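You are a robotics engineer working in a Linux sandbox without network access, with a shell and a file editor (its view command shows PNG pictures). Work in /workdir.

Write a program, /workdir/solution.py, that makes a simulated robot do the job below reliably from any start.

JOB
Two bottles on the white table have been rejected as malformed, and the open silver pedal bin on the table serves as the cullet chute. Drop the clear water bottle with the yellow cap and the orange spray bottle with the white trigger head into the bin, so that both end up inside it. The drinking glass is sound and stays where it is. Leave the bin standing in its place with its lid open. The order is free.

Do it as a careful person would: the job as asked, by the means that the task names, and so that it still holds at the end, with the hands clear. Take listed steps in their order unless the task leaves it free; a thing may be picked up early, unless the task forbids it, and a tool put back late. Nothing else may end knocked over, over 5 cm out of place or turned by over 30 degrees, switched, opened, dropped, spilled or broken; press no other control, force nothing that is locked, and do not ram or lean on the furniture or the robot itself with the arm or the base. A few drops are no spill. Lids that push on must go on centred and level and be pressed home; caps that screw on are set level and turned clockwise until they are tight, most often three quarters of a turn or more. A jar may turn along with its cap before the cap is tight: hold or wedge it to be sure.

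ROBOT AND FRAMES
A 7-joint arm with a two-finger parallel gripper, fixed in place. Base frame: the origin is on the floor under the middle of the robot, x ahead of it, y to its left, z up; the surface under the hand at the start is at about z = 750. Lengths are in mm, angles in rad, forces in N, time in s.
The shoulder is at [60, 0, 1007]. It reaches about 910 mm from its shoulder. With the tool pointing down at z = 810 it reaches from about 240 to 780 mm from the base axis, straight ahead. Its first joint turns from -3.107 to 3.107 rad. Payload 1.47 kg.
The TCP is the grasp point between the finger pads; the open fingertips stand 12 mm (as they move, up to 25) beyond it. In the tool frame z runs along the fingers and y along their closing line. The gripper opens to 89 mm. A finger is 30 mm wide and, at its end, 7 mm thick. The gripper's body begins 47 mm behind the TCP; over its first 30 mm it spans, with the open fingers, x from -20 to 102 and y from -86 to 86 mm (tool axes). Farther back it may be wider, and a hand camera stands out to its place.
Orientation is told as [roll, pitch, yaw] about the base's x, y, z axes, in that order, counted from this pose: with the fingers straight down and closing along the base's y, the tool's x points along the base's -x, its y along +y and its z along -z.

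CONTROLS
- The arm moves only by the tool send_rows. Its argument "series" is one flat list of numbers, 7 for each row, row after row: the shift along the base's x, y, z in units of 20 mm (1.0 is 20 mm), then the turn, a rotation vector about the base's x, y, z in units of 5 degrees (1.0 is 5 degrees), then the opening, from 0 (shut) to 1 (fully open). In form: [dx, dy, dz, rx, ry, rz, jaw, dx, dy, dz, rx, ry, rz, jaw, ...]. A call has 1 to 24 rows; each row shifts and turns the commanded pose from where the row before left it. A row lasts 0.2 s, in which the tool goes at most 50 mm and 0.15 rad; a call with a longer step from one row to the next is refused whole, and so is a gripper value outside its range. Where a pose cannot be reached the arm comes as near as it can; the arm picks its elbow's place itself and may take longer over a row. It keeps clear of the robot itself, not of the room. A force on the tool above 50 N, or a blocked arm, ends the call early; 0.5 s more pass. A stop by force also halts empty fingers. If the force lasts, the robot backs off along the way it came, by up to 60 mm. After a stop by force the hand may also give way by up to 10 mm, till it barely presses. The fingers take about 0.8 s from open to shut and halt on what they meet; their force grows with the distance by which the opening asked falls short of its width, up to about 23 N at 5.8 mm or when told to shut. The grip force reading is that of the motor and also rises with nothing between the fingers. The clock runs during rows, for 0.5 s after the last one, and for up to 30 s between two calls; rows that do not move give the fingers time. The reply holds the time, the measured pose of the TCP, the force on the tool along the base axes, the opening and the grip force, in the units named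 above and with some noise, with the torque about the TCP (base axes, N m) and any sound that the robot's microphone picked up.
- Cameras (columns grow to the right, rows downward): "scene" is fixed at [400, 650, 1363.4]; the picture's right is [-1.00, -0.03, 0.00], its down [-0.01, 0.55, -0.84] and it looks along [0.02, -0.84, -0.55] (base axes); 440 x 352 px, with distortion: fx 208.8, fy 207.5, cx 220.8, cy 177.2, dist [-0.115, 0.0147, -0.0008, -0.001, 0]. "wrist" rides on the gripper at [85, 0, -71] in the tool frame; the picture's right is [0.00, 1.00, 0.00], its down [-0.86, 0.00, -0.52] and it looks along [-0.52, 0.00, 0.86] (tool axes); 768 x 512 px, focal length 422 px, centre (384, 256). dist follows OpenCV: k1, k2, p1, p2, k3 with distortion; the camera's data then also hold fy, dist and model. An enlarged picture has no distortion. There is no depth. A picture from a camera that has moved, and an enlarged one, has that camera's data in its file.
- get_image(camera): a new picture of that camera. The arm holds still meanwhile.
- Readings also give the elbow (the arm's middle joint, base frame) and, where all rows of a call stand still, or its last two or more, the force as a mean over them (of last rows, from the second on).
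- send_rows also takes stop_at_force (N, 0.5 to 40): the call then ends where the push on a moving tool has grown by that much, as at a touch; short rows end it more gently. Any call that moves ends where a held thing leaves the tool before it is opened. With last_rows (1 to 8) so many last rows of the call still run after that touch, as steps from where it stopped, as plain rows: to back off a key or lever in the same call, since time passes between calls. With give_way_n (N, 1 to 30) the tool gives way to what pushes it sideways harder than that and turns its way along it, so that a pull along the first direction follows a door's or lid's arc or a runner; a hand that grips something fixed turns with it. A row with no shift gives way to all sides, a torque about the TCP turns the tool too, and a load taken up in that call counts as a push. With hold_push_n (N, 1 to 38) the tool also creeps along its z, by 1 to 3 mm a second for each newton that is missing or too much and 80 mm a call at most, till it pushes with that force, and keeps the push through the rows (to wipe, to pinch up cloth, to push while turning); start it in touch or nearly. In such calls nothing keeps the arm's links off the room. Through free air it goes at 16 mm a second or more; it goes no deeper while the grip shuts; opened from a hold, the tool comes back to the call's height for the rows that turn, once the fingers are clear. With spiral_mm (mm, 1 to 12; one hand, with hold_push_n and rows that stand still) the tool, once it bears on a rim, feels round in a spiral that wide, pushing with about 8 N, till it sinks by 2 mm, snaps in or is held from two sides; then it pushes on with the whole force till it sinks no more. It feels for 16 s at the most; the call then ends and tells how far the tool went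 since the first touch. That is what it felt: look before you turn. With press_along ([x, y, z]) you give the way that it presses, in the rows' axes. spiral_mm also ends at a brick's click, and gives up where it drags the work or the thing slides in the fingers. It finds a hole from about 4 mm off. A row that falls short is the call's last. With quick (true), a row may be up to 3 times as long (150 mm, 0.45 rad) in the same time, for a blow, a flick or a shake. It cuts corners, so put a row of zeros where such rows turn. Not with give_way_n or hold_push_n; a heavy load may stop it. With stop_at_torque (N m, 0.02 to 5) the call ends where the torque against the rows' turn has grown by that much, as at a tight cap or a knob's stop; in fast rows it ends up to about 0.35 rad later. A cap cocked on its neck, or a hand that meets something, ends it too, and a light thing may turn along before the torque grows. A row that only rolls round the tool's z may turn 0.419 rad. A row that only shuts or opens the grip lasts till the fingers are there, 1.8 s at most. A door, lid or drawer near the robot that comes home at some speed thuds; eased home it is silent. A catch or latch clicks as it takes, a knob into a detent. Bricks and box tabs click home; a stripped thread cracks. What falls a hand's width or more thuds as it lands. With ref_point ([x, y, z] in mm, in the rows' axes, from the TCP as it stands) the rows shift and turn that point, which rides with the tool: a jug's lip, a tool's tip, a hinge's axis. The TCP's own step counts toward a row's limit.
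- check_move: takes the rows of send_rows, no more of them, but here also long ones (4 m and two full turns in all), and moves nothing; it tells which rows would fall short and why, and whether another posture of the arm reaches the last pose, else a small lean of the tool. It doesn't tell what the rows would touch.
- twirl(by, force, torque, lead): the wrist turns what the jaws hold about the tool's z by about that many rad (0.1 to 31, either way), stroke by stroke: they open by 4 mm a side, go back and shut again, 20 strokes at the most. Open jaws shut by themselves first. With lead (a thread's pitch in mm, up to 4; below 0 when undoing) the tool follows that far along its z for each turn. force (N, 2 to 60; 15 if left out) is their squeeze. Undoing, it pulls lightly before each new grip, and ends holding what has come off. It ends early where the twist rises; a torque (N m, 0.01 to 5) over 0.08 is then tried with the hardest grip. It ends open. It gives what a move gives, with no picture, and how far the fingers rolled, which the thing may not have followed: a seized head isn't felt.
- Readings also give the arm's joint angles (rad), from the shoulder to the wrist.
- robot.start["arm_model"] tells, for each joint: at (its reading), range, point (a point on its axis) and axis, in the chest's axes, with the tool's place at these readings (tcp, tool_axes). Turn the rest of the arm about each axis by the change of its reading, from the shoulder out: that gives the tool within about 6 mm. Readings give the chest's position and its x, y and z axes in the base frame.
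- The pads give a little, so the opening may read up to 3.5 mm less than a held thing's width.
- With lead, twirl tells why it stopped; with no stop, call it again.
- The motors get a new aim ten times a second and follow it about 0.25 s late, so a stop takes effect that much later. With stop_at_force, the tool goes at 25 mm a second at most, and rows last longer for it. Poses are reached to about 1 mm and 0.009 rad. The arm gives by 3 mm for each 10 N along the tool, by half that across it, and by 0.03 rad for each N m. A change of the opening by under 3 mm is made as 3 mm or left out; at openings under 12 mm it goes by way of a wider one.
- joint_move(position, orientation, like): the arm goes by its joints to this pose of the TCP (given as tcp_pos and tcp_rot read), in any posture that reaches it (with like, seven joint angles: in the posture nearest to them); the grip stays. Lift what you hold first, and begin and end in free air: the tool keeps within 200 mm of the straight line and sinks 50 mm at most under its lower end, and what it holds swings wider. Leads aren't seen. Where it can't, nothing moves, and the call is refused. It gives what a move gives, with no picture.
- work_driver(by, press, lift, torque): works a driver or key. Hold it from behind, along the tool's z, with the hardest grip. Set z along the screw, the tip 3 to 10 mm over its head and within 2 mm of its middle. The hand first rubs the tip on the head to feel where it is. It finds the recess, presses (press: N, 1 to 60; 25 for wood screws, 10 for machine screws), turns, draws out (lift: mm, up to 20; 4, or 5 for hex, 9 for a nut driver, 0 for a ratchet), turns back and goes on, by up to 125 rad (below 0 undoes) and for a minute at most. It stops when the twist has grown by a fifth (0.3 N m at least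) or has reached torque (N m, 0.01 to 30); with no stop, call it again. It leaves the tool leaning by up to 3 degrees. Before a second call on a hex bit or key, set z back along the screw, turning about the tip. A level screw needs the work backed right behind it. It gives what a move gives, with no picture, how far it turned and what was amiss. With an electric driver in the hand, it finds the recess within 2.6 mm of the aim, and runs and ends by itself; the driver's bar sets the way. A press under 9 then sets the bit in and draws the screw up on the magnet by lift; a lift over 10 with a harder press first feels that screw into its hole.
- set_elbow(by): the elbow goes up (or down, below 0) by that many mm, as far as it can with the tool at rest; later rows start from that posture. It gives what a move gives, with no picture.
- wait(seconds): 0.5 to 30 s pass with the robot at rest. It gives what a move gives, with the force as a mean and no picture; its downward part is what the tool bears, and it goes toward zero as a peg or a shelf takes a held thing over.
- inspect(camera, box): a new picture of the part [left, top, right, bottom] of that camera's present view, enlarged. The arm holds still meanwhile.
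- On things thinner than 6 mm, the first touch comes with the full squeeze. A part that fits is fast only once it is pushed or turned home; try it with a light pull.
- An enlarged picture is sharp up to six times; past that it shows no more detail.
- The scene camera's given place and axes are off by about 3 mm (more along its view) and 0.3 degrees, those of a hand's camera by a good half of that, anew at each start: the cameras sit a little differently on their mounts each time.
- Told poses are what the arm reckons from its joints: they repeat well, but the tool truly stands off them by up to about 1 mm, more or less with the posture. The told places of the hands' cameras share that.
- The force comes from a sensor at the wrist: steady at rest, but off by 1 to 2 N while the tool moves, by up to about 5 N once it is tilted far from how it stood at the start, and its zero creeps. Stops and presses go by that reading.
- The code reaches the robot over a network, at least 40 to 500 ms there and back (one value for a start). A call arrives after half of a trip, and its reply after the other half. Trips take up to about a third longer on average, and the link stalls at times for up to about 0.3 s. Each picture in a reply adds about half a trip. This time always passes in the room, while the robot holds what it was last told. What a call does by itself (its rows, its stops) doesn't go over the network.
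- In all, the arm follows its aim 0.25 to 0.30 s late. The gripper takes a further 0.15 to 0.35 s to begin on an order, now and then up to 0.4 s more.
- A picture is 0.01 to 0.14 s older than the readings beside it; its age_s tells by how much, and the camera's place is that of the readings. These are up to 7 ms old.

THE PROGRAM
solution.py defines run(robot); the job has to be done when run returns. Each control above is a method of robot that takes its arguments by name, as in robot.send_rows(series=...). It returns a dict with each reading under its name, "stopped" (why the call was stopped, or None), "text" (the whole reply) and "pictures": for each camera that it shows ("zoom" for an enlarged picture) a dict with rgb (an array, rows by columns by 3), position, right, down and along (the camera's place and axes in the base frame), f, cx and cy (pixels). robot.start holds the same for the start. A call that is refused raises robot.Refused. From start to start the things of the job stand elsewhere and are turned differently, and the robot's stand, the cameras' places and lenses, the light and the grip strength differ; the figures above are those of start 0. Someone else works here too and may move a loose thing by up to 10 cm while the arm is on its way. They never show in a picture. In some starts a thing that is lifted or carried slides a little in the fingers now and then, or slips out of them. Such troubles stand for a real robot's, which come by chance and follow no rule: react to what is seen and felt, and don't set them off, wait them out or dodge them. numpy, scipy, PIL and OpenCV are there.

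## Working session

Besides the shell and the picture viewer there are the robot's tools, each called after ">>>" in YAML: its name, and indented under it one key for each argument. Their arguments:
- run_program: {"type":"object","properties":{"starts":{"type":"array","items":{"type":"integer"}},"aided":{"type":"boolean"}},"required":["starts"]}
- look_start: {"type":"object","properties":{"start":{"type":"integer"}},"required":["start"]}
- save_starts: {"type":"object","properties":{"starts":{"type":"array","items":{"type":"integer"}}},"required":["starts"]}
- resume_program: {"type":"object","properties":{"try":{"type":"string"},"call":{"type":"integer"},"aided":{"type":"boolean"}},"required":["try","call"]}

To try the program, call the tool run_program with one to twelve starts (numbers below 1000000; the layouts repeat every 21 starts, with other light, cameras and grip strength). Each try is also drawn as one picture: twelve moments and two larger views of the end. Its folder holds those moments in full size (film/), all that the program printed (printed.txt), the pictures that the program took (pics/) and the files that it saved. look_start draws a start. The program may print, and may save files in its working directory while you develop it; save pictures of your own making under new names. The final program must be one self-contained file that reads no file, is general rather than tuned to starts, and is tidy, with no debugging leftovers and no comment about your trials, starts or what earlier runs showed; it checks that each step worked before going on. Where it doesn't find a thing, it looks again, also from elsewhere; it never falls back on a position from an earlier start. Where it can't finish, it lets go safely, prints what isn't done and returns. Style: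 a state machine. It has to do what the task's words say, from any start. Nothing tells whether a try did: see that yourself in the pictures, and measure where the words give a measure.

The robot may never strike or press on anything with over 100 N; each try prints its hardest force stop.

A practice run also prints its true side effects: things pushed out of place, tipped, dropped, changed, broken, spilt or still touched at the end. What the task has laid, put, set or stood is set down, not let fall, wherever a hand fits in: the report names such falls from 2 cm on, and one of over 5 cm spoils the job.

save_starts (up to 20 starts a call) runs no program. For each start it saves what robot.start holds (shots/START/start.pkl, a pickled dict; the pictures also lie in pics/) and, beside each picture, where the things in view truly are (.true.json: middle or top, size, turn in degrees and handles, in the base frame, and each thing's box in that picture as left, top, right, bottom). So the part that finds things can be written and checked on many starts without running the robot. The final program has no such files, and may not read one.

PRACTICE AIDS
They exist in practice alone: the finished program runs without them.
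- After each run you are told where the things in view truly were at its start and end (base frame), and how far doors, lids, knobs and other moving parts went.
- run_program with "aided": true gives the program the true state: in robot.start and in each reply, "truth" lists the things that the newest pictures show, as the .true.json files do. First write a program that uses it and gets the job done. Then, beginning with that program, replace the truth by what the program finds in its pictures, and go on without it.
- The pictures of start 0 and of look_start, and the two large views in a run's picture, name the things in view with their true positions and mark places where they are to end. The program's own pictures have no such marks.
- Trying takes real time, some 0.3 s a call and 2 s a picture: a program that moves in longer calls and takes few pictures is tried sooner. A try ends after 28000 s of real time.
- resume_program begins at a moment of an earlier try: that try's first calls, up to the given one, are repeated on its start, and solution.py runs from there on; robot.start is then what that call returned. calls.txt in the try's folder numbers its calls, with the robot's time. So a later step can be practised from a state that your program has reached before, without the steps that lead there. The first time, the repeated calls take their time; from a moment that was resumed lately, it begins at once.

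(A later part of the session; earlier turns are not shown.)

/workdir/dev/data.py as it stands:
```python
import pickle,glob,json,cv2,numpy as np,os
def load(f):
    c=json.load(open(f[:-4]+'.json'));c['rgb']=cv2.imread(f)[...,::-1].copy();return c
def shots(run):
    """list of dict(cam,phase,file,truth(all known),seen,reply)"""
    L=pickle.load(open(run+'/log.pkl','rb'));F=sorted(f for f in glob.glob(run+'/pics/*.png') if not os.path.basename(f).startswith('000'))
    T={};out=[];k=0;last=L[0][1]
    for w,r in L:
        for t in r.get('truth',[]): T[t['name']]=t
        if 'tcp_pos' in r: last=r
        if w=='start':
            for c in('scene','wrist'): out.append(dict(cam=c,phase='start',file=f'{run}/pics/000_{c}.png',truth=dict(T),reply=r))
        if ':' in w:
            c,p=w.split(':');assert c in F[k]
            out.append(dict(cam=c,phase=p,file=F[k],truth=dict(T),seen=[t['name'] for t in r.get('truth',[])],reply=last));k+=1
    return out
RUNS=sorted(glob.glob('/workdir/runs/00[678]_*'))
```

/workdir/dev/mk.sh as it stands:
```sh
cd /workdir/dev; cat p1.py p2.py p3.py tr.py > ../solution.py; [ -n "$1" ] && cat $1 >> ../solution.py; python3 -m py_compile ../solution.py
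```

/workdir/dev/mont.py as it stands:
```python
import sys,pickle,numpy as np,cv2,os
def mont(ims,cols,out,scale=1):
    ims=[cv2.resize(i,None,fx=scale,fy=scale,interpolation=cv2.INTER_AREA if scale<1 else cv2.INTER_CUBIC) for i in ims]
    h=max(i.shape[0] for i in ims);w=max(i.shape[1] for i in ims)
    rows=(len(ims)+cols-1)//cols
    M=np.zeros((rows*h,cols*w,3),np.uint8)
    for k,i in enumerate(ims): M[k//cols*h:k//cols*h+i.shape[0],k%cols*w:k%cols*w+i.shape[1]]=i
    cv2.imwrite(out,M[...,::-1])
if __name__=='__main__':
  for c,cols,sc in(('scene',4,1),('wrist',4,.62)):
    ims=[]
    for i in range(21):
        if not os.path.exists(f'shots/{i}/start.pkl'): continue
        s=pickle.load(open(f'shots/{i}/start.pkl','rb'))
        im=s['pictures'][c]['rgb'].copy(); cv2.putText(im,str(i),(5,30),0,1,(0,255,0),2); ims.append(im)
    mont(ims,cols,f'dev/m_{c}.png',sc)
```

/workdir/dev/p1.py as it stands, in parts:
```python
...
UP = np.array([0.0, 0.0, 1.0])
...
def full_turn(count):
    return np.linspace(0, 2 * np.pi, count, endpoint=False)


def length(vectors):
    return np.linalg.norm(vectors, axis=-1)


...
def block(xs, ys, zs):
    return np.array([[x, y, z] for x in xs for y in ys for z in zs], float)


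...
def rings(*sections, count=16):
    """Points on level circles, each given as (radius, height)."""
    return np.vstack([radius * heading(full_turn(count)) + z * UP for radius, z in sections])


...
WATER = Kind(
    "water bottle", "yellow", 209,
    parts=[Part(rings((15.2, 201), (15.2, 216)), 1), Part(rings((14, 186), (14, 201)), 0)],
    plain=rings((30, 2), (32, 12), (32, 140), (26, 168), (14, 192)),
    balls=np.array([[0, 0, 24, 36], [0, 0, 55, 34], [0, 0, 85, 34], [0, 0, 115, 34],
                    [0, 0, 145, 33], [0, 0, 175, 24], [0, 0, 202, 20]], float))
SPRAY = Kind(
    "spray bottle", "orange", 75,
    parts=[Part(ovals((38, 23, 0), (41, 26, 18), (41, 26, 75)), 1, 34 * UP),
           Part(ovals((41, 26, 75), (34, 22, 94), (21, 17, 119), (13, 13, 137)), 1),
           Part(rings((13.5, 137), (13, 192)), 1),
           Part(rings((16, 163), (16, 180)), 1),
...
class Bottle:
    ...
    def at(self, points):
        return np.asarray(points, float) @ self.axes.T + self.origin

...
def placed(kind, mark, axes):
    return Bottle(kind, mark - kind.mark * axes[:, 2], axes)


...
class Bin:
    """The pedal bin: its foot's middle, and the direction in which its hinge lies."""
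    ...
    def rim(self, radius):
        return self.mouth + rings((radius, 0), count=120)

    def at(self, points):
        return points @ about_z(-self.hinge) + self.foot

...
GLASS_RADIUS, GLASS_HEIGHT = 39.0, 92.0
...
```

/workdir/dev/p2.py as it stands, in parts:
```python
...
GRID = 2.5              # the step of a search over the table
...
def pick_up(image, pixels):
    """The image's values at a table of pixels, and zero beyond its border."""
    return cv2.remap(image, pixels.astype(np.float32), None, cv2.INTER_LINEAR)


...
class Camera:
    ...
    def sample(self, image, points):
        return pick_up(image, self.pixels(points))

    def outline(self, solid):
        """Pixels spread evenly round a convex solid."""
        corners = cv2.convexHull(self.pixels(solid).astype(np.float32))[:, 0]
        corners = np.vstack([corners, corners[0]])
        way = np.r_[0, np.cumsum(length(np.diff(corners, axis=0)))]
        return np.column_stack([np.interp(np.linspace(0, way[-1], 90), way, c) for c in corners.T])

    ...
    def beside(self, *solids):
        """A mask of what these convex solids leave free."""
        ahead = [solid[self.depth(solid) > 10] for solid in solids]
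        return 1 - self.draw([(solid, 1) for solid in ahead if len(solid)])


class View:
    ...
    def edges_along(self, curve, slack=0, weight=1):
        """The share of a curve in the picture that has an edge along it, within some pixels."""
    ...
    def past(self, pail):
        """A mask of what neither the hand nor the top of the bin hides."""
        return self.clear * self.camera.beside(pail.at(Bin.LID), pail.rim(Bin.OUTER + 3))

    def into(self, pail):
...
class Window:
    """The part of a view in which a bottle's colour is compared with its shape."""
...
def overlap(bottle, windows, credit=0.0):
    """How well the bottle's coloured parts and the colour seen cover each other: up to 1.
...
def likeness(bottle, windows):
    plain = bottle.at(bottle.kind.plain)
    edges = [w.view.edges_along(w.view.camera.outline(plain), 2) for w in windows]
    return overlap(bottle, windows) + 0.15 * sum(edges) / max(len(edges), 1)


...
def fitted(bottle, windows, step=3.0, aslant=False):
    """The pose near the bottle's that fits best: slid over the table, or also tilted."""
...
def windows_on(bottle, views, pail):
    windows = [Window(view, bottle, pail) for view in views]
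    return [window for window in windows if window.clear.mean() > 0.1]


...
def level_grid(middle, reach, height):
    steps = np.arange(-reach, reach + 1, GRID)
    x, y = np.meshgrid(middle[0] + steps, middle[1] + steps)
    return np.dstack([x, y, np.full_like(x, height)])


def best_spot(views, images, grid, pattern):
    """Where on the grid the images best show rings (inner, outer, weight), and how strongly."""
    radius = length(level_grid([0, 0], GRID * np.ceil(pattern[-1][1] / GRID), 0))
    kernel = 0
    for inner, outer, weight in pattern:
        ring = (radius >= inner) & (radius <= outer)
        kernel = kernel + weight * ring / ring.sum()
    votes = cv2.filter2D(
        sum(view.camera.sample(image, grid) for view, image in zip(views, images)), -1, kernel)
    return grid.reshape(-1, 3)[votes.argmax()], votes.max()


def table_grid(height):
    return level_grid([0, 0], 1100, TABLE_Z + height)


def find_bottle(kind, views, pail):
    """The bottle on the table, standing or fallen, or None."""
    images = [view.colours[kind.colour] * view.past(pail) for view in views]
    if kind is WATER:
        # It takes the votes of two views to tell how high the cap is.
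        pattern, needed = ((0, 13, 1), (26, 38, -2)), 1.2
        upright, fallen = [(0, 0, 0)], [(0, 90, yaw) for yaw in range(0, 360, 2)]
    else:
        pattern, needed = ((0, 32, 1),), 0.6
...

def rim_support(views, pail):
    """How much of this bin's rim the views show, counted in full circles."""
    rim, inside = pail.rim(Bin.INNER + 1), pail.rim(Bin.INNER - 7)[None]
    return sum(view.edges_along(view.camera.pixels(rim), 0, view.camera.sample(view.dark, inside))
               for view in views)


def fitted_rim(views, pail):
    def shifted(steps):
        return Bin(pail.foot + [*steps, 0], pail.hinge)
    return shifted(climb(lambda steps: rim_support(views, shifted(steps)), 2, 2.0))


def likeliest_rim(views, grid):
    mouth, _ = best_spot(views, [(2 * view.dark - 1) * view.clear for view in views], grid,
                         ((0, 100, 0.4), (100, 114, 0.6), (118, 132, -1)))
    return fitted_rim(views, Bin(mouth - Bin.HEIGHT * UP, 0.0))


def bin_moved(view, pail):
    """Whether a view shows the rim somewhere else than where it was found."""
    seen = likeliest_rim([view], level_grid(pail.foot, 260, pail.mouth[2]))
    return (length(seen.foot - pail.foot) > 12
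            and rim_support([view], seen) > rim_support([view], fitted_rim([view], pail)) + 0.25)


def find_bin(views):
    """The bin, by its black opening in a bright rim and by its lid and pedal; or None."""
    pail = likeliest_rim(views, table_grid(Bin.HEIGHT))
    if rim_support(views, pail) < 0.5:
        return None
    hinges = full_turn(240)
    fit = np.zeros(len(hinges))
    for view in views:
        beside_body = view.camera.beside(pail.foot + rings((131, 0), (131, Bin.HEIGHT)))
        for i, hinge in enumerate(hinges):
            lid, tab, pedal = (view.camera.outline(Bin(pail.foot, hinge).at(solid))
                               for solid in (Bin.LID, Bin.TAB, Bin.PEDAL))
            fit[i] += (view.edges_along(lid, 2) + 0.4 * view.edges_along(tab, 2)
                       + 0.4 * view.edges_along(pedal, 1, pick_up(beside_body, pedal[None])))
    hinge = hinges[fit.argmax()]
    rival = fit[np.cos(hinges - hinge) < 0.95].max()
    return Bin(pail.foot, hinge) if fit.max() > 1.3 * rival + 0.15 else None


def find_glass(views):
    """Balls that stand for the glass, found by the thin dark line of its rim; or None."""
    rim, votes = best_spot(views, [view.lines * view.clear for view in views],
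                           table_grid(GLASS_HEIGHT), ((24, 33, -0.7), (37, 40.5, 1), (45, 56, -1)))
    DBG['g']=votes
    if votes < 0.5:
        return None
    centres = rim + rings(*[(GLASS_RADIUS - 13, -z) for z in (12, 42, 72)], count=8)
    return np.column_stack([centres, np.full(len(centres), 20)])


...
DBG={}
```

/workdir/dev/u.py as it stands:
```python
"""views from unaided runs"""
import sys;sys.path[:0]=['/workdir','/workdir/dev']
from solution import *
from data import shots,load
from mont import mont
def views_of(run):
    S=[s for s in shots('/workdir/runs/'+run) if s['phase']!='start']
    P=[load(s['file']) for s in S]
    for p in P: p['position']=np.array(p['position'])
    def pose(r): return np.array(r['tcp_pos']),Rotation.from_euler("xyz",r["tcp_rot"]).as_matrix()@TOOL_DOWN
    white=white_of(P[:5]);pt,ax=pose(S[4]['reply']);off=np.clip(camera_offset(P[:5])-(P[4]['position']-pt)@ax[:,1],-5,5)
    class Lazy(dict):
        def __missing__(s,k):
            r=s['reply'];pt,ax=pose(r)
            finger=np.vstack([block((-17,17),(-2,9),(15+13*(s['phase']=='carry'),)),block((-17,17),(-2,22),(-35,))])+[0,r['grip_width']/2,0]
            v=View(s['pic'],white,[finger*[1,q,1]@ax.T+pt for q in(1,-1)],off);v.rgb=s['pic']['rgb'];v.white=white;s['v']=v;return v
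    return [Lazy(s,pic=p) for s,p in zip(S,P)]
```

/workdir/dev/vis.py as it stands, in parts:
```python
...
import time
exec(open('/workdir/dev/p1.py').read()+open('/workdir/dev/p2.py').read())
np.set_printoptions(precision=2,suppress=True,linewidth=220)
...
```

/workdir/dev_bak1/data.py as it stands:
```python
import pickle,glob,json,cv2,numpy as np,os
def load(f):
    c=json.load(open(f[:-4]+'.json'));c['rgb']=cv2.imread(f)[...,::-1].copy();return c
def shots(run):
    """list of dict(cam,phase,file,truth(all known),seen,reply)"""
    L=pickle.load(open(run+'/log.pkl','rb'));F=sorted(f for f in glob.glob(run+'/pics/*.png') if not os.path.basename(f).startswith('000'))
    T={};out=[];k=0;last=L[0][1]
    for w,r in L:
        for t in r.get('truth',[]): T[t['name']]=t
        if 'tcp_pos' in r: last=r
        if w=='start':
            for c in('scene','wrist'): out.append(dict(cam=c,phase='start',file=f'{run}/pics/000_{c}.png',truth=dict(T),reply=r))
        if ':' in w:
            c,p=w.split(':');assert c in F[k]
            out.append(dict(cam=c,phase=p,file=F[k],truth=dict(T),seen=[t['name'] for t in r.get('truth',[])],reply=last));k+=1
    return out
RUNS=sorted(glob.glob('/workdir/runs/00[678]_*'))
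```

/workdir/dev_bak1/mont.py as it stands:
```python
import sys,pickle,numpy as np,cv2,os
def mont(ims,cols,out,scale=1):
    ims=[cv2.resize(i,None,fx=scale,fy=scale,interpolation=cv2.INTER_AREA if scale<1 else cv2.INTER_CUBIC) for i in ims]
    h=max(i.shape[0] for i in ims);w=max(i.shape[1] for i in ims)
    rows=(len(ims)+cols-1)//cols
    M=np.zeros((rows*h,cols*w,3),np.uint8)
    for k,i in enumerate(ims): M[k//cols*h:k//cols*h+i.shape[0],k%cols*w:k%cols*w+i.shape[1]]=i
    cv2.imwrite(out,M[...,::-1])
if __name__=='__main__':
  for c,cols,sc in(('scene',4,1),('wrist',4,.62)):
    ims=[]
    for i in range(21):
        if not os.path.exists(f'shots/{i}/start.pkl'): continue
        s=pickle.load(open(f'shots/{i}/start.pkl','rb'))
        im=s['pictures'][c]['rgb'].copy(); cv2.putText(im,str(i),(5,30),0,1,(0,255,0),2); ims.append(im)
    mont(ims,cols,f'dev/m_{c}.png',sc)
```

View /workdir/dev/o.png

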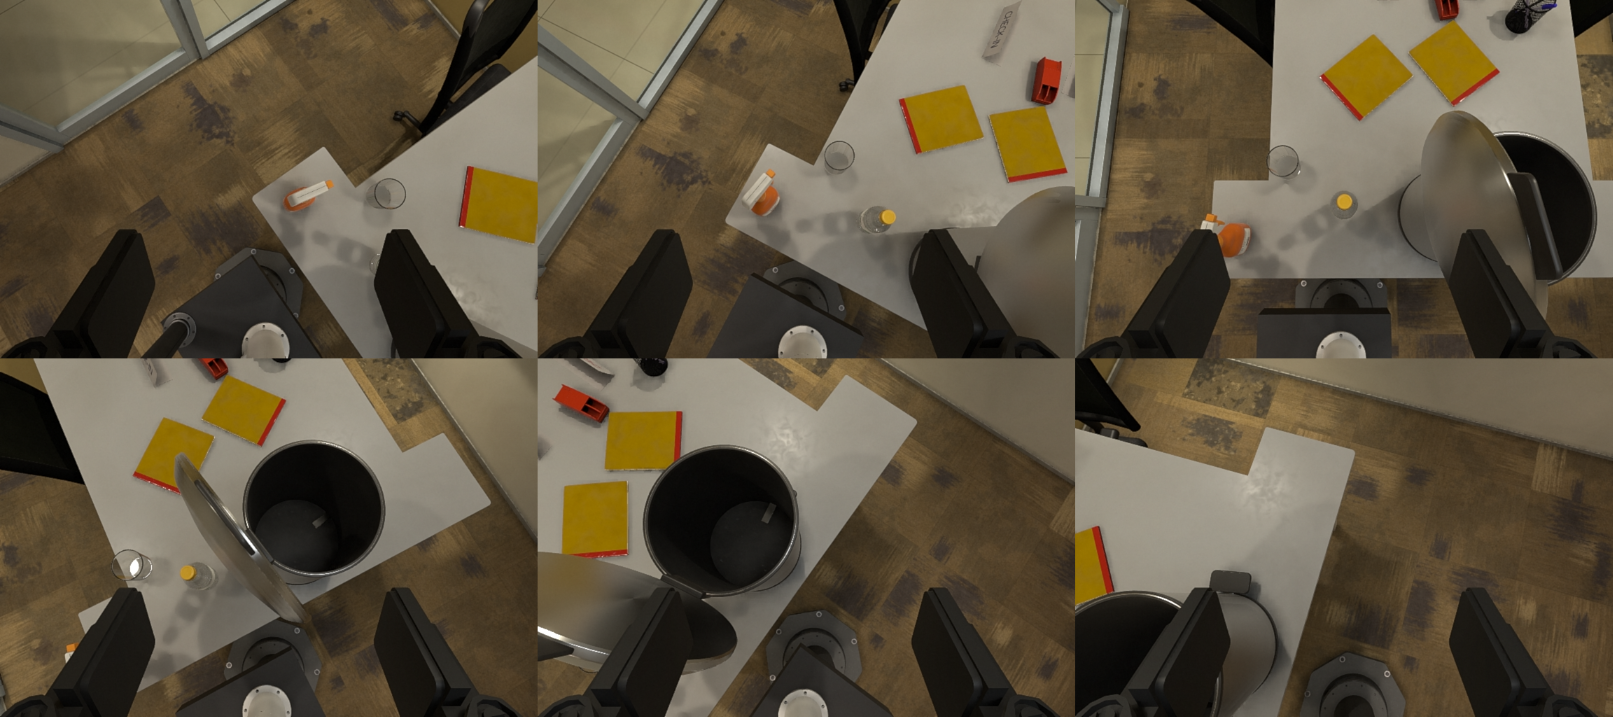

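```bash
cd /workdir; cat > dev/t37b.py <<'E'
import sys;sys.path[:0]=['/workdir','/workdir/dev']
from u import *
V=views_of('016_start37')
vs=[v['v'] for v in V[:21]]
p=find_bin(vs[:5]);b=find_bottle(SPRAY,vs[5:],p)
ims=[]
for v in vs[:3]+vs[10:13]:
    ims.append(np.asarray(v.rgb));ims.append(np.dstack([(v.colours['orange']*255).astype(np.uint8)]*3))
    w=Window(v,b,p);print(overlap(b,[w]),w.clear.mean(),w.seen.sum())
    ims.append(cv2.resize(np.dstack([w.seen*255,w.clear*100,w.clear*0]).astype(np.uint8),(512,512)))
print(v.white)
mont(ims,3,'/workdir/dev/o.png',.5)
E
python3 dev/t37b.py
```

```text
0.7304215 0.9993432 636.4185
0.80694765 0.99982417 1114.9584
0.7693505 0.6725644 990.9224
0.70102555 0.9941398 543.15576
0.80289483 0.9550071 830.5755
0.81626415 0.490395 915.58124
[159. 152. 137.]
```

View /workdir/dev/o.png

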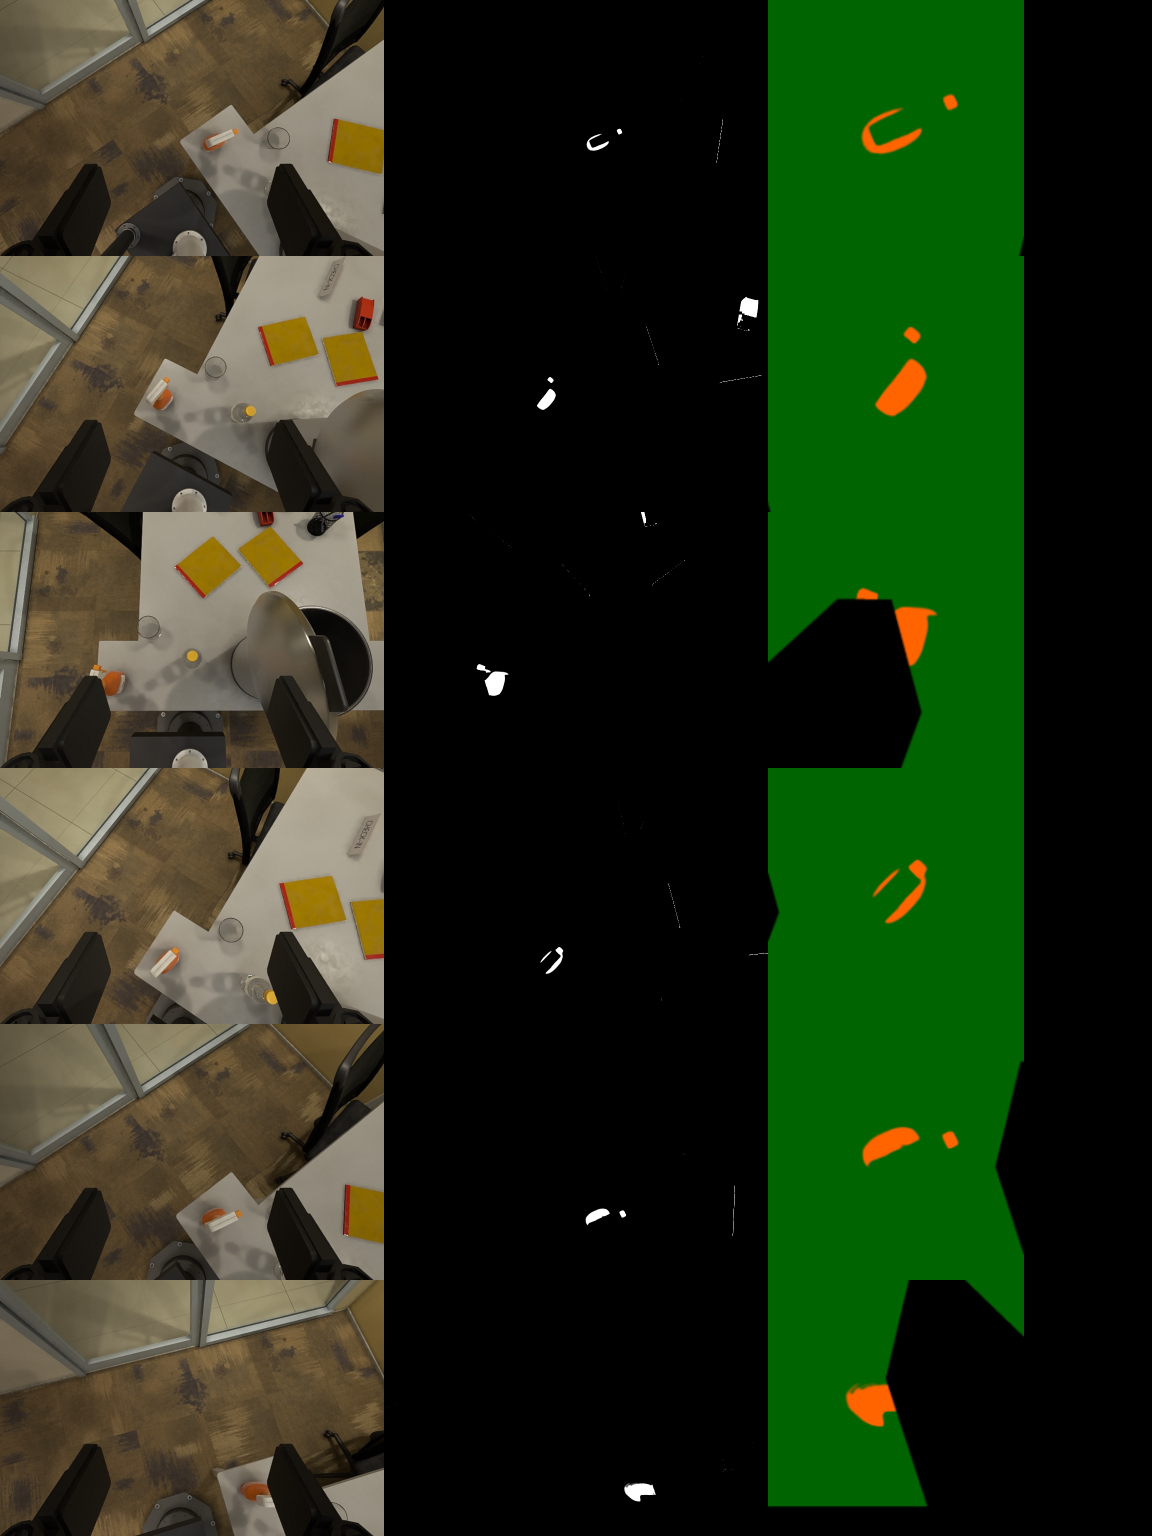

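```bash
cd /workdir; python3 - <<'E'
import re
p='dev/p2.py';s=open(p).read()
a=s.index('def best_spot(');b=s.index('def table_grid')
s=s[:a]+'''def best_spots(views, images, grid, pattern, needed=-np.inf, count=1):
    """Up to count places on the grid where the images show rings of (inner, outer, weight)."""
    radius = length(level_grid([0, 0], GRID * np.ceil(pattern[-1][1] / GRID), 0))
    kernel = 0
    for inner, outer, weight in pattern:
        ring = (radius >= inner) & (radius <= outer)
        kernel = kernel + weight * ring / ring.sum()
    votes = cv2.filter2D(
        sum(view.camera.sample(image, grid) for view, image in zip(views, images)), -1, kernel)
    spots = []
    while len(spots) < count and votes.max() > needed:
        spots.append(grid.reshape(-1, 3)[votes.argmax()])
        votes[length(grid - spots[-1]) < 130] = -np.inf
    return spots


'''+s[b:]
a=s.index('def find_bottle(');b=s.index('def rim_support')
s=s[:a]+'''def best_pose(kind, spot, standing, windows):
    """The pose that fits best of those in which a bottle may stand, or lie, at this spot."""
    if kind is WATER:
        turns = [(0, 0, 0)] if standing else [(0, 90, yaw) for yaw in range(0, 360, 2)]
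    else:
        rolls, tilts = ((0,), (0,)) if standing else (range(0, 360, 90), (90, 60))
        turns = block(rolls, tilts, range(0, 360, 20))
    aslant = kind is SPRAY and not standing
    guesses = [placed(kind, spot + along * axes[:, 2], axes)
               for axes in Rotation.from_euler("zyz", turns, degrees=True).as_matrix()
               for along in ((-22, 0, 22) if aslant else (0,))]
    for kept, step in ((4, 8.0), (1, 4.0)):
        guesses.sort(key=lambda guess: -likeness(guess, windows))
        guesses = [fitted(guess, windows, step, aslant) for guess in guesses[:kept]]
    return guesses[0]


def find_bottle(kind, views, pail):
    """The bottle on the table, standing or fallen, or None. Other things may share its colour."""
    images = [view.colours[kind.colour] * view.past(pail) for view in views]
    # It takes the votes of two views to tell how high the cap is.
    pattern, needed = (((0, 13, 1), (26, 38, -2)), 1.2) if kind is WATER else (((0, 32, 1),), 0.6)
    best, bottle = 0.55, None
    DBG['b']=[]
    for standing, height in ((True, kind.mark), (False, 32)):
        for spot in best_spots(views, images, table_grid(height), pattern, needed, 3):
            windows = windows_on(placed(kind, spot, np.eye(3)), views, pail)
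            pose = best_pose(kind, spot, standing, windows)
            score = overlap(pose, windows)
            DBG['b'].append((standing,round(float(score),2)))
            if score > 0.75:
                return pose
            if score > best:
                best, bottle = score, pose
    return bottle


'''+s[b:]
s=s.replace('''    mouth, _ = best_spot(views, [(2 * view.dark - 1) * view.clear for view in views], grid,
                         ((0, 100, 0.4), (100, 114, 0.6), (118, 132, -1)))
''','''    mouth = best_spots(views, [(2 * view.dark - 1) * view.clear for view in views], grid,
                       ((0, 100, 0.4), (100, 114, 0.6), (118, 132, -1)))[0]
''')
s=s.replace('''    rim, votes = best_spot(views, [view.lines * view.clear for view in views],
                           table_grid(GLASS_HEIGHT), ((24, 33, -0.7), (37, 40.5, 1), (45, 56, -1)))
    DBG['g']=votes
    if votes < 0.5:
        return None
    centres = rim + rings(''','''    rims = best_spots(views, [view.lines * view.clear for view in views], table_grid(GLASS_HEIGHT),
                      ((24, 33, -0.7), (37, 40.5, 1), (45, 56, -1)), needed=0.5)
    if not rims:
        return None
    centres = rims[0] + rings(''')
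open(p,'w').write(s)
E
bash dev/mk.sh; cat dev/data.py; ls runs | wc -l; ls runs/*/log.pkl | wc -l; ls dev; grep -n "best_spot" dev/*.py | grep -v best_spots
```

```text
import pickle,glob,json,cv2,numpy as np,os
def load(f):
    c=json.load(open(f[:-4]+'.json'));c['rgb']=cv2.imread(f)[...,::-1].copy();return c
def shots(run):
    """list of dict(cam,phase,file,truth(all known),seen,reply)"""
    L=pickle.load(open(run+'/log.pkl','rb'));F=sorted(f for f in glob.glob(run+'/pics/*.png') if not os.path.basename(f).startswith('000'))
    T={};out=[];k=0;last=L[0][1]
    for w,r in L:
        for t in r.get('truth',[]): T[t['name']]=t
        if 'tcp_pos' in r: last=r
        if w=='start':
            for c in('scene','wrist'): out.append(dict(cam=c,phase='start',file=f'{run}/pics/000_{c}.png',truth=dict(T),reply=r))
        if ':' in w:
            c,p=w.split(':');assert c in F[k]
            out.append(dict(cam=c,phase=p,file=F[k],truth=dict(T),seen=[t['name'] for t in r.get('truth',[])],reply=last));k+=1
    return out
RUNS=sorted(glob.glob('/workdir/runs/00[678]_*'))
82
80
a.png
aided.py
b.png
c1.py
cam.py
data.py
glass.pkl
h_drop.py
h_dropw.py
h_move.py
h_neck.py
holds.py
k0.py
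k1.py
kin.py
m_scene.png
m_wrist.png
mk.sh
mm.py
mont.py
o.png
p1.py
p1_old.py
p2.py
p3.py
r1.py
r2.py
r3.py
r4.py
show.py
slides.py
t1.py
t2.py
t3.py
t37.py
t37b.py
t4.py
tab.py
tr.py
truth.py
u.py
v1.py
v2.py
v3.py
v4.py
v5.py
v6.py
v7.py
v8.py
vis.py
```

```bash
cd /workdir; cat > dev/reg.py <<'E'
import sys;sys.path[:0]=['/workdir','/workdir/dev']
from u import *
import glob,os,time
from multiprocessing import Pool
def one(run):
    try: V=views_of(run)
    except Exception as e: return run+' ERR '+repr(e)[:50]
    if V[0]['phase']!='survey': return run+' skip'
    t=time.process_time()
    vs=[v['v'] for v in V[:5]];p=find_bin(vs)
    if not p: return run+' NO BIN'
    o=run
    for k in (WATER,SPRAY):
        b=find_bottle(k,vs,p);o+=f"  {b.origin[:2] if b else 'NONE'} {DBG['b']}"
    g=find_glass(vs)
    return o+f" glass {None if g is None else g[:,:2].mean(0)} {time.process_time()-t:.1f}"
runs=sorted(os.path.basename(os.path.dirname(f)) for pat in sys.argv[1:] for f in glob.glob(f'/workdir/runs/{pat}*/log.pkl'))
cv2.setNumThreads(1)
with Pool(2) as P:
    for r in P.imap(one,runs): print(r,flush=True)
E
OMP_NUM_THREADS=1 python3 dev/reg.py 009 010 011 012 013 016
```

```text
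009_start17 ERR ValueError('setting an array element with a sequen
009_start19 ERR ValueError('setting an array element with a sequen
009_start29 ERR ValueError('setting an array element with a sequen
010_start0  [337.6 368.4] [(True, 0.87)]  [463.8 373.9] [(True, 0.87)] glass [560.  547.5] 3.6
010_start17  [498.2 184.8] [(True, 0.84)]  [662.6 422. ] [(True, 0.88)] glass [697.5 540. ] 3.7
010_start19 NO BIN
010_start29  [467.1 324.2] [(True, 0.91)]  [528.2 617.7] [(True, 0.9)] glass [697.5 550. ] 3.4
011_start0  [338.  367.6] [(True, 0.85)]  [464.2 373.1] [(True, 0.86)] glass [560.  547.5] 3.4
011_start17  [498.2 184.9] [(True, 0.84)]  [662.7 422.3] [(True, 0.87)] glass [697.5 540. ] 3.6
011_start29  [467.2 324.2] [(True, 0.91)]  [528.6 617.6] [(True, 0.9)] glass [697.5 550. ] 2.5
011_start4  [777.5  54. ] [(True, 0.83)]  [859.2 155.9] [(True, 0.87)] glass [960.  -27.5] 4.6
012_start17  [498.2 184.7] [(True, 0.83)]  [662.5 421.9] [(True, 0.88)] glass [697.5 540. ] 2.8
012_start29  [467.2 324.1] [(True, 0.91)]  [528.7 617.5] [(True, 0.9)] glass [697.5 550. ] 2.4
013_start10  [466.7 200.2] [(True, 0.88)]  [485.5 437.3] [(True, 0.89)] glass [702.5 452.5] 3.3
013_start11  [352.8 149.9] [(True, 0.91)]  [447.1 436.1] [(True, 0.88)] glass [602.5 325. ] 3.0
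013_start12  [477.   82.6] [(True, 0.86)]  [421.5 455.1] [(True, 0.88)] glass [650. 415.] 2.6
013_start13  [557.7 553.7] [(True, 0.85)]  [437.4 547. ] [(True, 0.89)] glass [650.  607.5] 2.6
013_start14  [432.4 251.4] [(True, 0.87)]  [546.1 390.2] [(True, 0.85)] glass [580. 545.] 2.6
013_start15  [513.9 271.9] [(True, 0.69)]  [552.5 488.8] [(True, 0.86)] glass [647.5 587.5] 3.0
013_start2  [494.5 453.1] [(True, 0.9)]  [449.5 629.8] [(True, 0.91)] glass [647.5 715. ] 2.6
013_start3  [528.  -54.7] [(True, 0.87)]  [713.6 -53.1] [(True, 0.85)] glass [852.5 -65. ] 3.1
013_start5  [504.8  90.7] [(True, 0.81)]  [501.8 356.3] [(True, 0.82)] glass [650. 445.] 3.5
013_start6  [429.8 491.7] [(True, 0.82)]  [522.4 309.8] [(True, 0.86)] glass [590. 555.] 3.6
013_start7  [557.9 219. ] [(True, 0.88)]  [506.9 361.7] [(True, 0.86)] glass [567.5 497.5] 3.2
013_start9  [400.  675.4] [(True, 0.85)]  [432.8 571.7] [(True, 0.88)] glass [600. 655.] 3.4
016_start10  [466.5 199.6] [(True, 0.86)]  [485.4 436.8] [(True, 0.88)] glass [702.5 450. ] 3.5
016_start15  [514.4 271.9] [(True, 0.72)]  [552.6 488.4] [(True, 0.88)] glass [647.5 587.5] 3.3
016_start33  [475.1  80.3] [(True, 0.83)]  [420.1 452.6] [(True, 0.86)] glass [647.5 412.5] 3.4
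016_start34  [550.8 551.3] [(True, 0.88)]  [430.  545.4] [(True, 0.88)] glass [642.5 605. ] 2.9
016_start35  [435.2 254.9] [(True, 0.87)]  [549.1 394.8] [(True, 0.87)] glass [582.5 552.5] 3.4
016_start36  [515.4 273.3] [(True, 0.65)]  [554.7 490.4] [(True, 0.83)] glass [650. 590.] 3.0
016_start37  [439.4  -4.1] [(True, 0.86)]  [356.3 270.2] [(True, 0.39), (True, 0.83)] glass [547.5 147.5] 5.4
016_start38  [500.4 180.9] [(True, 0.83)]  [662.9 416.9] [(True, 0.87)] glass [700. 535.] 3.7
016_start39  [241.1 390.5] [(True, 0.88)]  [406.6 260.8] [(True, 0.86)] glass [277.5 490. ] 3.6
016_start41  [468.6 449.2] [(True, 0.82)]  [342.1 473.1] [(True, 0.88)] glass [505.  547.5] 3.6
016_start46  [777.7  56.6] [(True, 0.83)]  [859.2 159.8] [(True, 0.87)] glass [962.5 -22.5] 4.3
016_start9  [399.9 675.3] [(True, 0.85)]  [433.2 571.8] [(True, 0.87)] glass [600. 655.] 2.6
```

```bash
cd /workdir; cat > dev/t36.py <<'E'
import sys;sys.path[:0]=['/workdir','/workdir/dev']
from u import *
V=views_of('016_start36')
vs=[v['v'] for v in V[:8]]
p=find_bin(vs[:5]);b=find_bottle(WATER,vs[:5],p)
ims=[]
for v in vs:
    w=Window(v,b,p);print(overlap(b,[w]),w.clear.mean(),w.seen.sum())
    if w.clear.mean()<.1: continue
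    ims.append(np.asarray(v.rgb));ims.append(np.dstack([(v.colours['yellow']*255).astype(np.uint8)]*3))
    ims.append(cv2.resize(np.dstack([w.seen*255,w.clear*100,w.clear*0]).astype(np.uint8),(512,512)))
print(v.white)
mont(ims,3,'/workdir/dev/o.png',.5)
V=views_of('010_start19')
mont([np.asarray(v['pic']['rgb']) for v in V[:6]],3,'/workdir/dev/a.png',.6)
sel=[v['v'] for v in V[:5]]
pail=likeliest_rim(sel,table_grid(Bin.HEIGHT));print(pail.foot,rim_support(sel,pail))
hinges=full_turn(240);fit=np.zeros(240)
for view in sel:
    beside_body = view.camera.beside(pail.foot + rings((131, 0), (131, Bin.HEIGHT)))
    for i, hinge in enumerate(hinges):
        lid, tab, pedal = (view.camera.outline(Bin(pail.foot, hinge).at(solid)) for solid in (Bin.LID, Bin.TAB, Bin.PEDAL))
        fit[i] += (view.edges_along(lid, 2) + 0.4 * view.edges_along(tab, 2)+ 0.4 * view.edges_along(pedal, 1, pick_up(beside_body, pedal[None])))
h=hinges[fit.argmax()];m=np.cos(hinges-h)<.95
print(' hinge',np.degrees(h),fit.max(),fit[m].max(),np.degrees(hinges[m][fit[m].argmax()]))
E
python3 dev/t36.py; head -3 runs/010_start19/notes.txt
```

```text
0.0 0.0 0.0
0.0 0.5882043 0.0
0.8258345 0.8682807 345.54132
0.81629086 1.0 307.9351
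0.76880777 1.0 311.58398
0.822798 1.0 312.67264
0.8138599 1.0 315.81598
0.83309984 0.6611623 370.5734
[169. 172. 179.]
[109.8   0.3 750. ] 0.004359181493442633
 hinge 358.5 0.13033220809856483 0.11519837247674983 265.5
rise 1 1.8 cpu 0.0 [ 227.5  -28.1 1378.7] 88.9  {}
survey 41 46.5 cpu 12.4 [ 175.7 -413.6 1416.3] 88.9 (array([ 321.6, -595.8,  750. ]), -16, [('water bottle', array([ 545.6, -404.6,  856. ]), array([90., 90.,  0.])), ('spray bottle', array([ 660.5, -186.2,  862. ]), array([90., 90.,  0.]))], array([ 807.5, -317.5])) {'b': ([0.84], 9.2), 'g': np.float32(5.4648457)}
choose 41 46.5 cpu 2.9 [ 175.7 -413.6 1416.3] 88.9 ('water bottle', array([ 545.6, -404.6,  957. ]), np.float64(45.0), 31, np.float64(3.7), 7, 7) {}
```

View /workdir/dev/o.png

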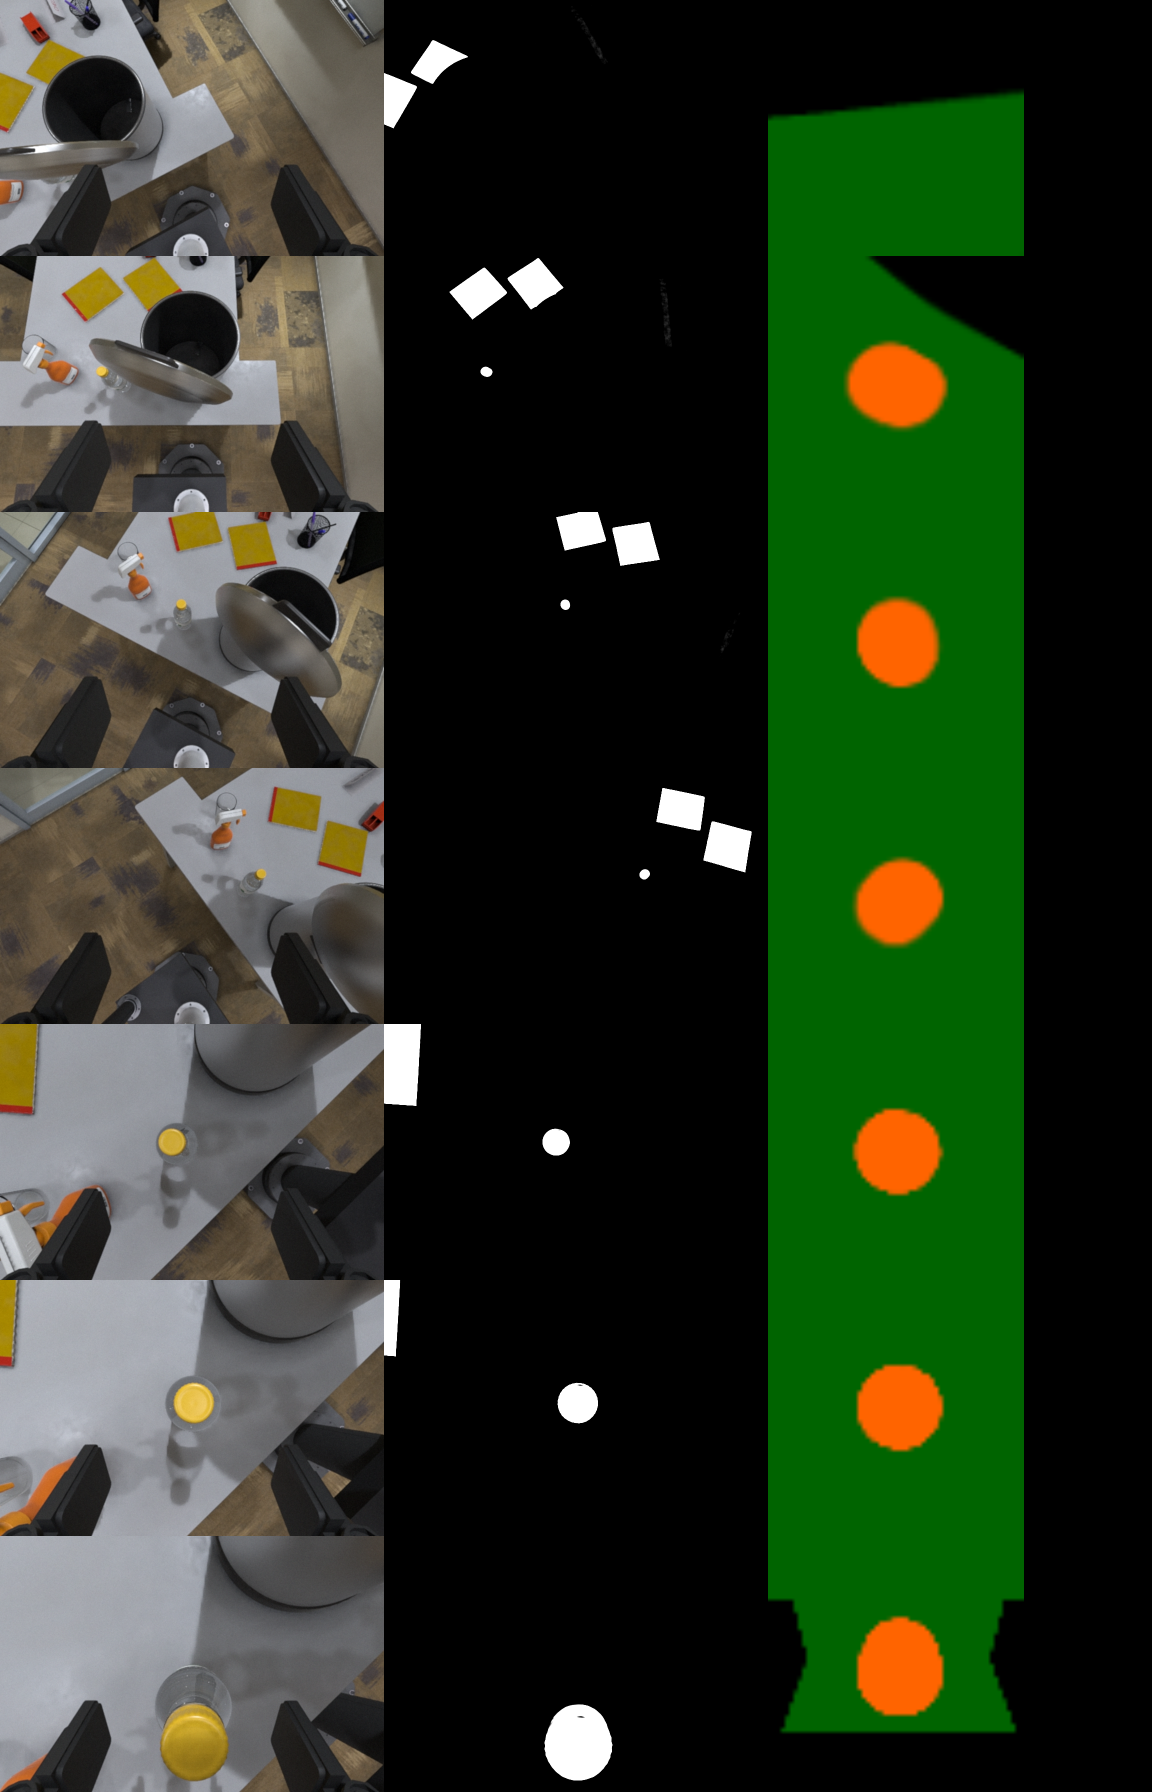

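View /workdir/dev/a.png

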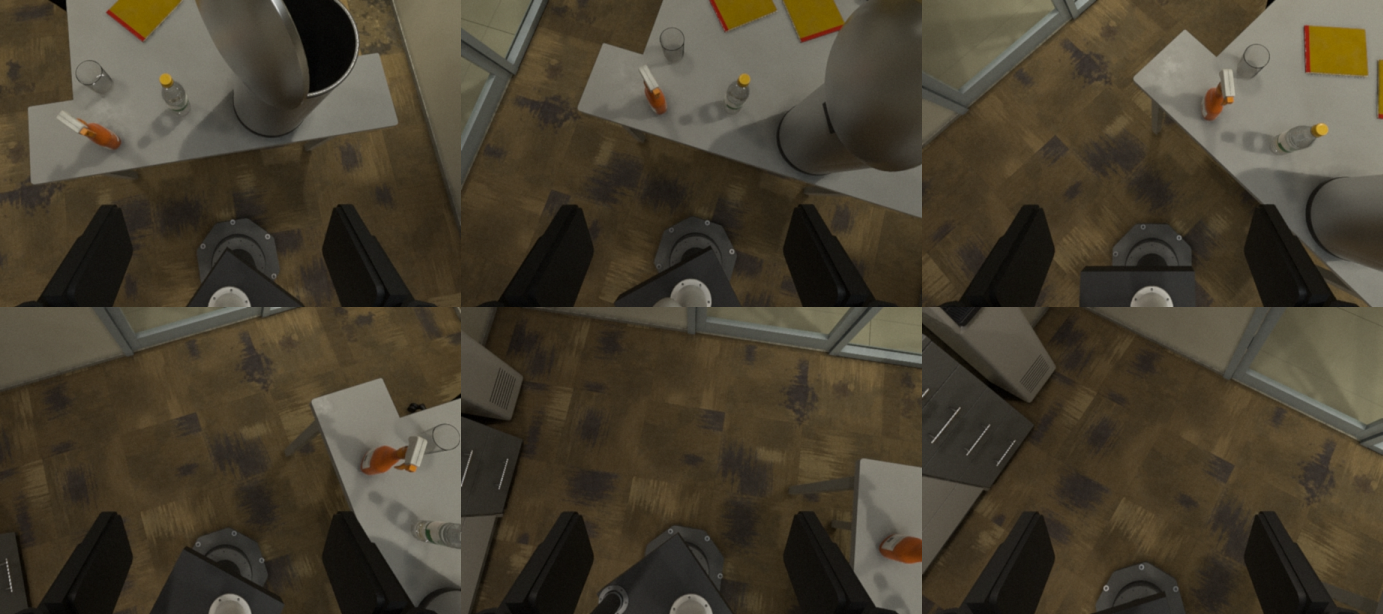

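```bash
cd /workdir; python3 - <<'E'
p='dev/p2.py';s=open(p).read()
old=s[s.index('def likeliest_rim'):s.index('def bin_moved')]
new='''def likeliest_rim(views, grid, count=1):
    mouths = best_spots(views, [(2 * view.dark - 1) * view.clear for view in views], grid,
                        ((0, 100, 0.4), (100, 114, 0.6), (118, 132, -1)), count=count)
    return max((fitted_rim(views, Bin(mouth - Bin.HEIGHT * UP, 0.0)) for mouth in mouths),
               key=lambda pail: rim_support(views, pail))


'''
s=s.replace(old,new)
s=s.replace("pail = likeliest_rim(views, table_grid(Bin.HEIGHT))","pail = likeliest_rim(views, table_grid(Bin.HEIGHT), 4)")
s=s.replace('''        return self.clear * self.camera.beside(pail.at(Bin.LID), pail.rim(Bin.OUTER + 3))
''','''        padded_lid = np.vstack([Bin.LID + [depth, 0, 0] for depth in (-8, 8)])
        return self.clear * self.camera.beside(pail.at(padded_lid), pail.rim(Bin.OUTER + 3))
''')
open(p,'w').write(s)
E
bash dev/mk.sh; sed -i 's/    o=run$/    o=run+f" bin {p.foot[:2]} {rim_support(vs,p):.1f}"/' dev/reg.py; OMP_NUM_THREADS=1 python3 dev/reg.py 010_start19 013 014 015 016
```

```text
010_start19 NO BIN
013_start10 bin [586.1 -71.4] 3.4  [466.7 200.2] [(True, 0.88)]  [485.5 437.3] [(True, 0.89)] glass [702.5 452.5] 3.9
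013_start11 bin [ 547.3 -393.8] 1.6  [352.8 149.9] [(True, 0.91)]  [447.1 436.1] [(True, 0.88)] glass [602.5 325. ] 3.7
013_start12 bin [ 492.3 -215.4] 2.8  [477.   82.6] [(True, 0.86)]  [421.5 455.1] [(True, 0.88)] glass [650. 415.] 3.8
013_start13 bin [542.5  30. ] 3.0  [557.7 553.7] [(True, 0.85)]  [437.4 547. ] [(True, 0.89)] glass [650.  607.5] 2.6
013_start14 bin [546.9 -27.4] 2.8  [432.4 251.4] [(True, 0.87)]  [546.1 390.2] [(True, 0.85)] glass [580. 545.] 2.5
013_start15 bin [572.5   2.2] 2.3  [514.2 272. ] [(True, 0.82)]  [552.5 488.8] [(True, 0.86)] glass [647.5 587.5] 2.7
013_start2 bin [532.4  18.5] 2.8  [494.5 453.1] [(True, 0.9)]  [449.5 629.8] [(True, 0.91)] glass [647.5 715. ] 2.2
013_start3 bin [ 432.5 -421.7] 1.5  [528.  -54.7] [(True, 0.87)]  [713.6 -53.1] [(True, 0.85)] glass [852.5 -65. ] 2.8
013_start5 bin [ 454.4 -119.2] 3.0  [504.8  90.7] [(True, 0.81)]  [501.8 356.3] [(True, 0.82)] glass [650. 445.] 2.9
013_start6 bin [555.9  73.9] 3.2  [429.8 491.7] [(True, 0.82)]  [522.4 309.8] [(True, 0.86)] glass [590. 555.] 2.5
013_start7 bin [556.4 -41.1] 3.1  [557.9 219. ] [(True, 0.88)]  [506.9 361.7] [(True, 0.86)] glass [567.5 497.5] 3.8
013_start9 bin [556.  -12.6] 2.7  [400.  675.4] [(True, 0.85)]  [432.8 571.7] [(True, 0.88)] glass [600. 655.] 2.3
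014_start10 bin [586.  -71.8] 3.5  [466.6 200.3] [(True, 0.88)]  [485.5 437.3] [(True, 0.89)] glass [702.5 452.5] 2.8
014_start12 bin [ 492.4 -214.9] 2.8  [477.3  82.5] [(True, 0.85)]  [421.2 455.3] [(True, 0.88)] glass [650. 415.] 3.0
014_start14 bin [546.1 -27.2] 2.9  [432.4 251.8] [(True, 0.86)]  [546.2 390.6] [(True, 0.85)] glass [580. 545.] 3.9
014_start15 bin [571.4   2.6] 2.3  [514.5 272.2] [(True, 0.85)]  [553.2 488.5] [(True, 0.86)] glass [650.  587.5] 3.6
014_start16 bin [ 421.  -278.4] 2.2  [439.8  -7.2] [(True, 0.87)]  [357.9 266.5] [(True, 0.86)] glass [550. 145.] 2.5
014_start2 bin [532.5  18.6] 2.8  [495.2 452.9] [(True, 0.9)]  [449.2 629.2] [(True, 0.91)] glass [650. 715.] 2.8
014_start4 bin [ 471.8 -414.7] 2.3  [777.9  53.7] [(True, 0.82)]  [859.2 155.8] [(True, 0.87)] glass [960.  -27.5] 2.7
014_start5 bin [ 454.8 -119.9] 3.0  [504.7  89.9] [(True, 0.84)]  [502.1 355.7] [(True, 0.83)] glass [650. 445.] 2.6
014_start6 bin [556.  74.] 3.2  [429.4 492.3] [(True, 0.84)]  [522.3 309.7] [(True, 0.86)] glass [590. 555.] 2.5
014_start7 bin [556.5 -39.1] 3.0  [557.5 219.4] [(True, 0.87)]  [506.8 362.4] [(True, 0.86)] glass [567.5 500. ] 2.4
015_start21 bin [ 460.2 -173.1] 2.7  [337.  372.2] [(True, 0.91)]  [464.  379.5] [(True, 0.89)] glass [562.5 555. ] 2.8
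015_start24 bin [ 436.2 -421.9] 1.6  [531.7 -53.3] [(True, 0.83)]  [718.1 -50.5] [(True, 0.84)] glass [857.5 -62.5] 2.7
015_start26 bin [ 452.9 -121.9] 3.0  [503.1  88.4] [(True, 0.88)]  [500.  353.6] [(True, 0.86)] glass [650.  442.5] 2.6
015_start27 bin [553.   71.4] 3.2  [429.4 485.1] [(True, 0.85)]  [520.6 304.5] [(True, 0.88)] glass [590. 545.] 2.6
015_start28 bin [550.7 -38.1] 3.0  [553.3 219.4] [(True, 0.85)]  [501.8 360.8] [(True, 0.83)] glass [562.5 497.5] 3.4
015_start30 bin [557.8 -13.5] 2.8  [403.9 673.7] [(True, 0.85)]  [437.4 570.7] [(True, 0.88)] glass [602.5 655. ] 2.3
015_start31 bin [585.5 -72.9] 3.5  [464.9 196.4] [(True, 0.92)]  [484.8 432.4] [(True, 0.91)] glass [700. 445.] 3.2
015_start32 bin [ 542.9 -391.4] 1.6  [348.7 147.1] [(True, 0.88)]  [443.6 432.1] [(True, 0.87)] glass [597.5 322.5] 2.5
016_start10 bin [586.4 -72.4] 3.4  [466.5 199.6] [(True, 0.86)]  [485.4 436.8] [(True, 0.88)] glass [702.5 450. ] 3.1
016_start15 bin [571.2   2.2] 2.3  [514.4 272. ] [(True, 0.86)]  [552.6 488.4] [(True, 0.88)] glass [647.5 587.5] 2.7
016_start33 bin [ 488.4 -216.6] 2.7  [475.1  80.3] [(True, 0.83)]  [420.1 452.6] [(True, 0.86)] glass [647.5 412.5] 3.0
016_start34 bin [536.4  30.4] 2.9  [550.8 551.3] [(True, 0.88)]  [430.  545.4] [(True, 0.88)] glass [642.5 605. ] 3.7
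016_start35 bin [549.7 -24.7] 3.0  [435.2 254.9] [(True, 0.87)]  [549.1 394.8] [(True, 0.87)] glass [582.5 552.5] 2.8
016_start36 bin [574.2   2.4] 2.3  [515.5 273.4] [(True, 0.78)]  [554.7 490.4] [(True, 0.83)] glass [650. 590.] 3.2
016_start37 bin [ 422.1 -275.6] 2.2  [439.4  -4.1] [(True, 0.86)]  [356.3 270.2] [(True, 0.39), (True, 0.83)] glass [547.5 147.5] 3.6
016_start38 bin [524.9 -34. ] 2.7  [500.4 180.9] [(True, 0.83)]  [662.9 416.9] [(True, 0.87)] glass [700. 535.] 2.7
016_start39 bin [625.7  32.3] 2.0  [241.1 390.5] [(True, 0.88)]  [406.6 260.8] [(True, 0.86)] glass [277.5 490. ] 2.6
016_start41 bin [556.8 132.7] 3.0  [468.6 449.2] [(True, 0.82)]  [342.4 473.2] [(True, 0.89)] glass [505.  547.5] 3.6
016_start46 bin [ 472.8 -413.9] 2.3  [777.7  56.6] [(True, 0.83)]  [859.2 159.8] [(True, 0.87)] glass [962.5 -22.5] 3.3
016_start9 bin [556.1 -12.2] 2.7  [399.9 675.3] [(True, 0.85)]  [433.2 571.8] [(True, 0.87)] glass [600. 655.] 3.0
```

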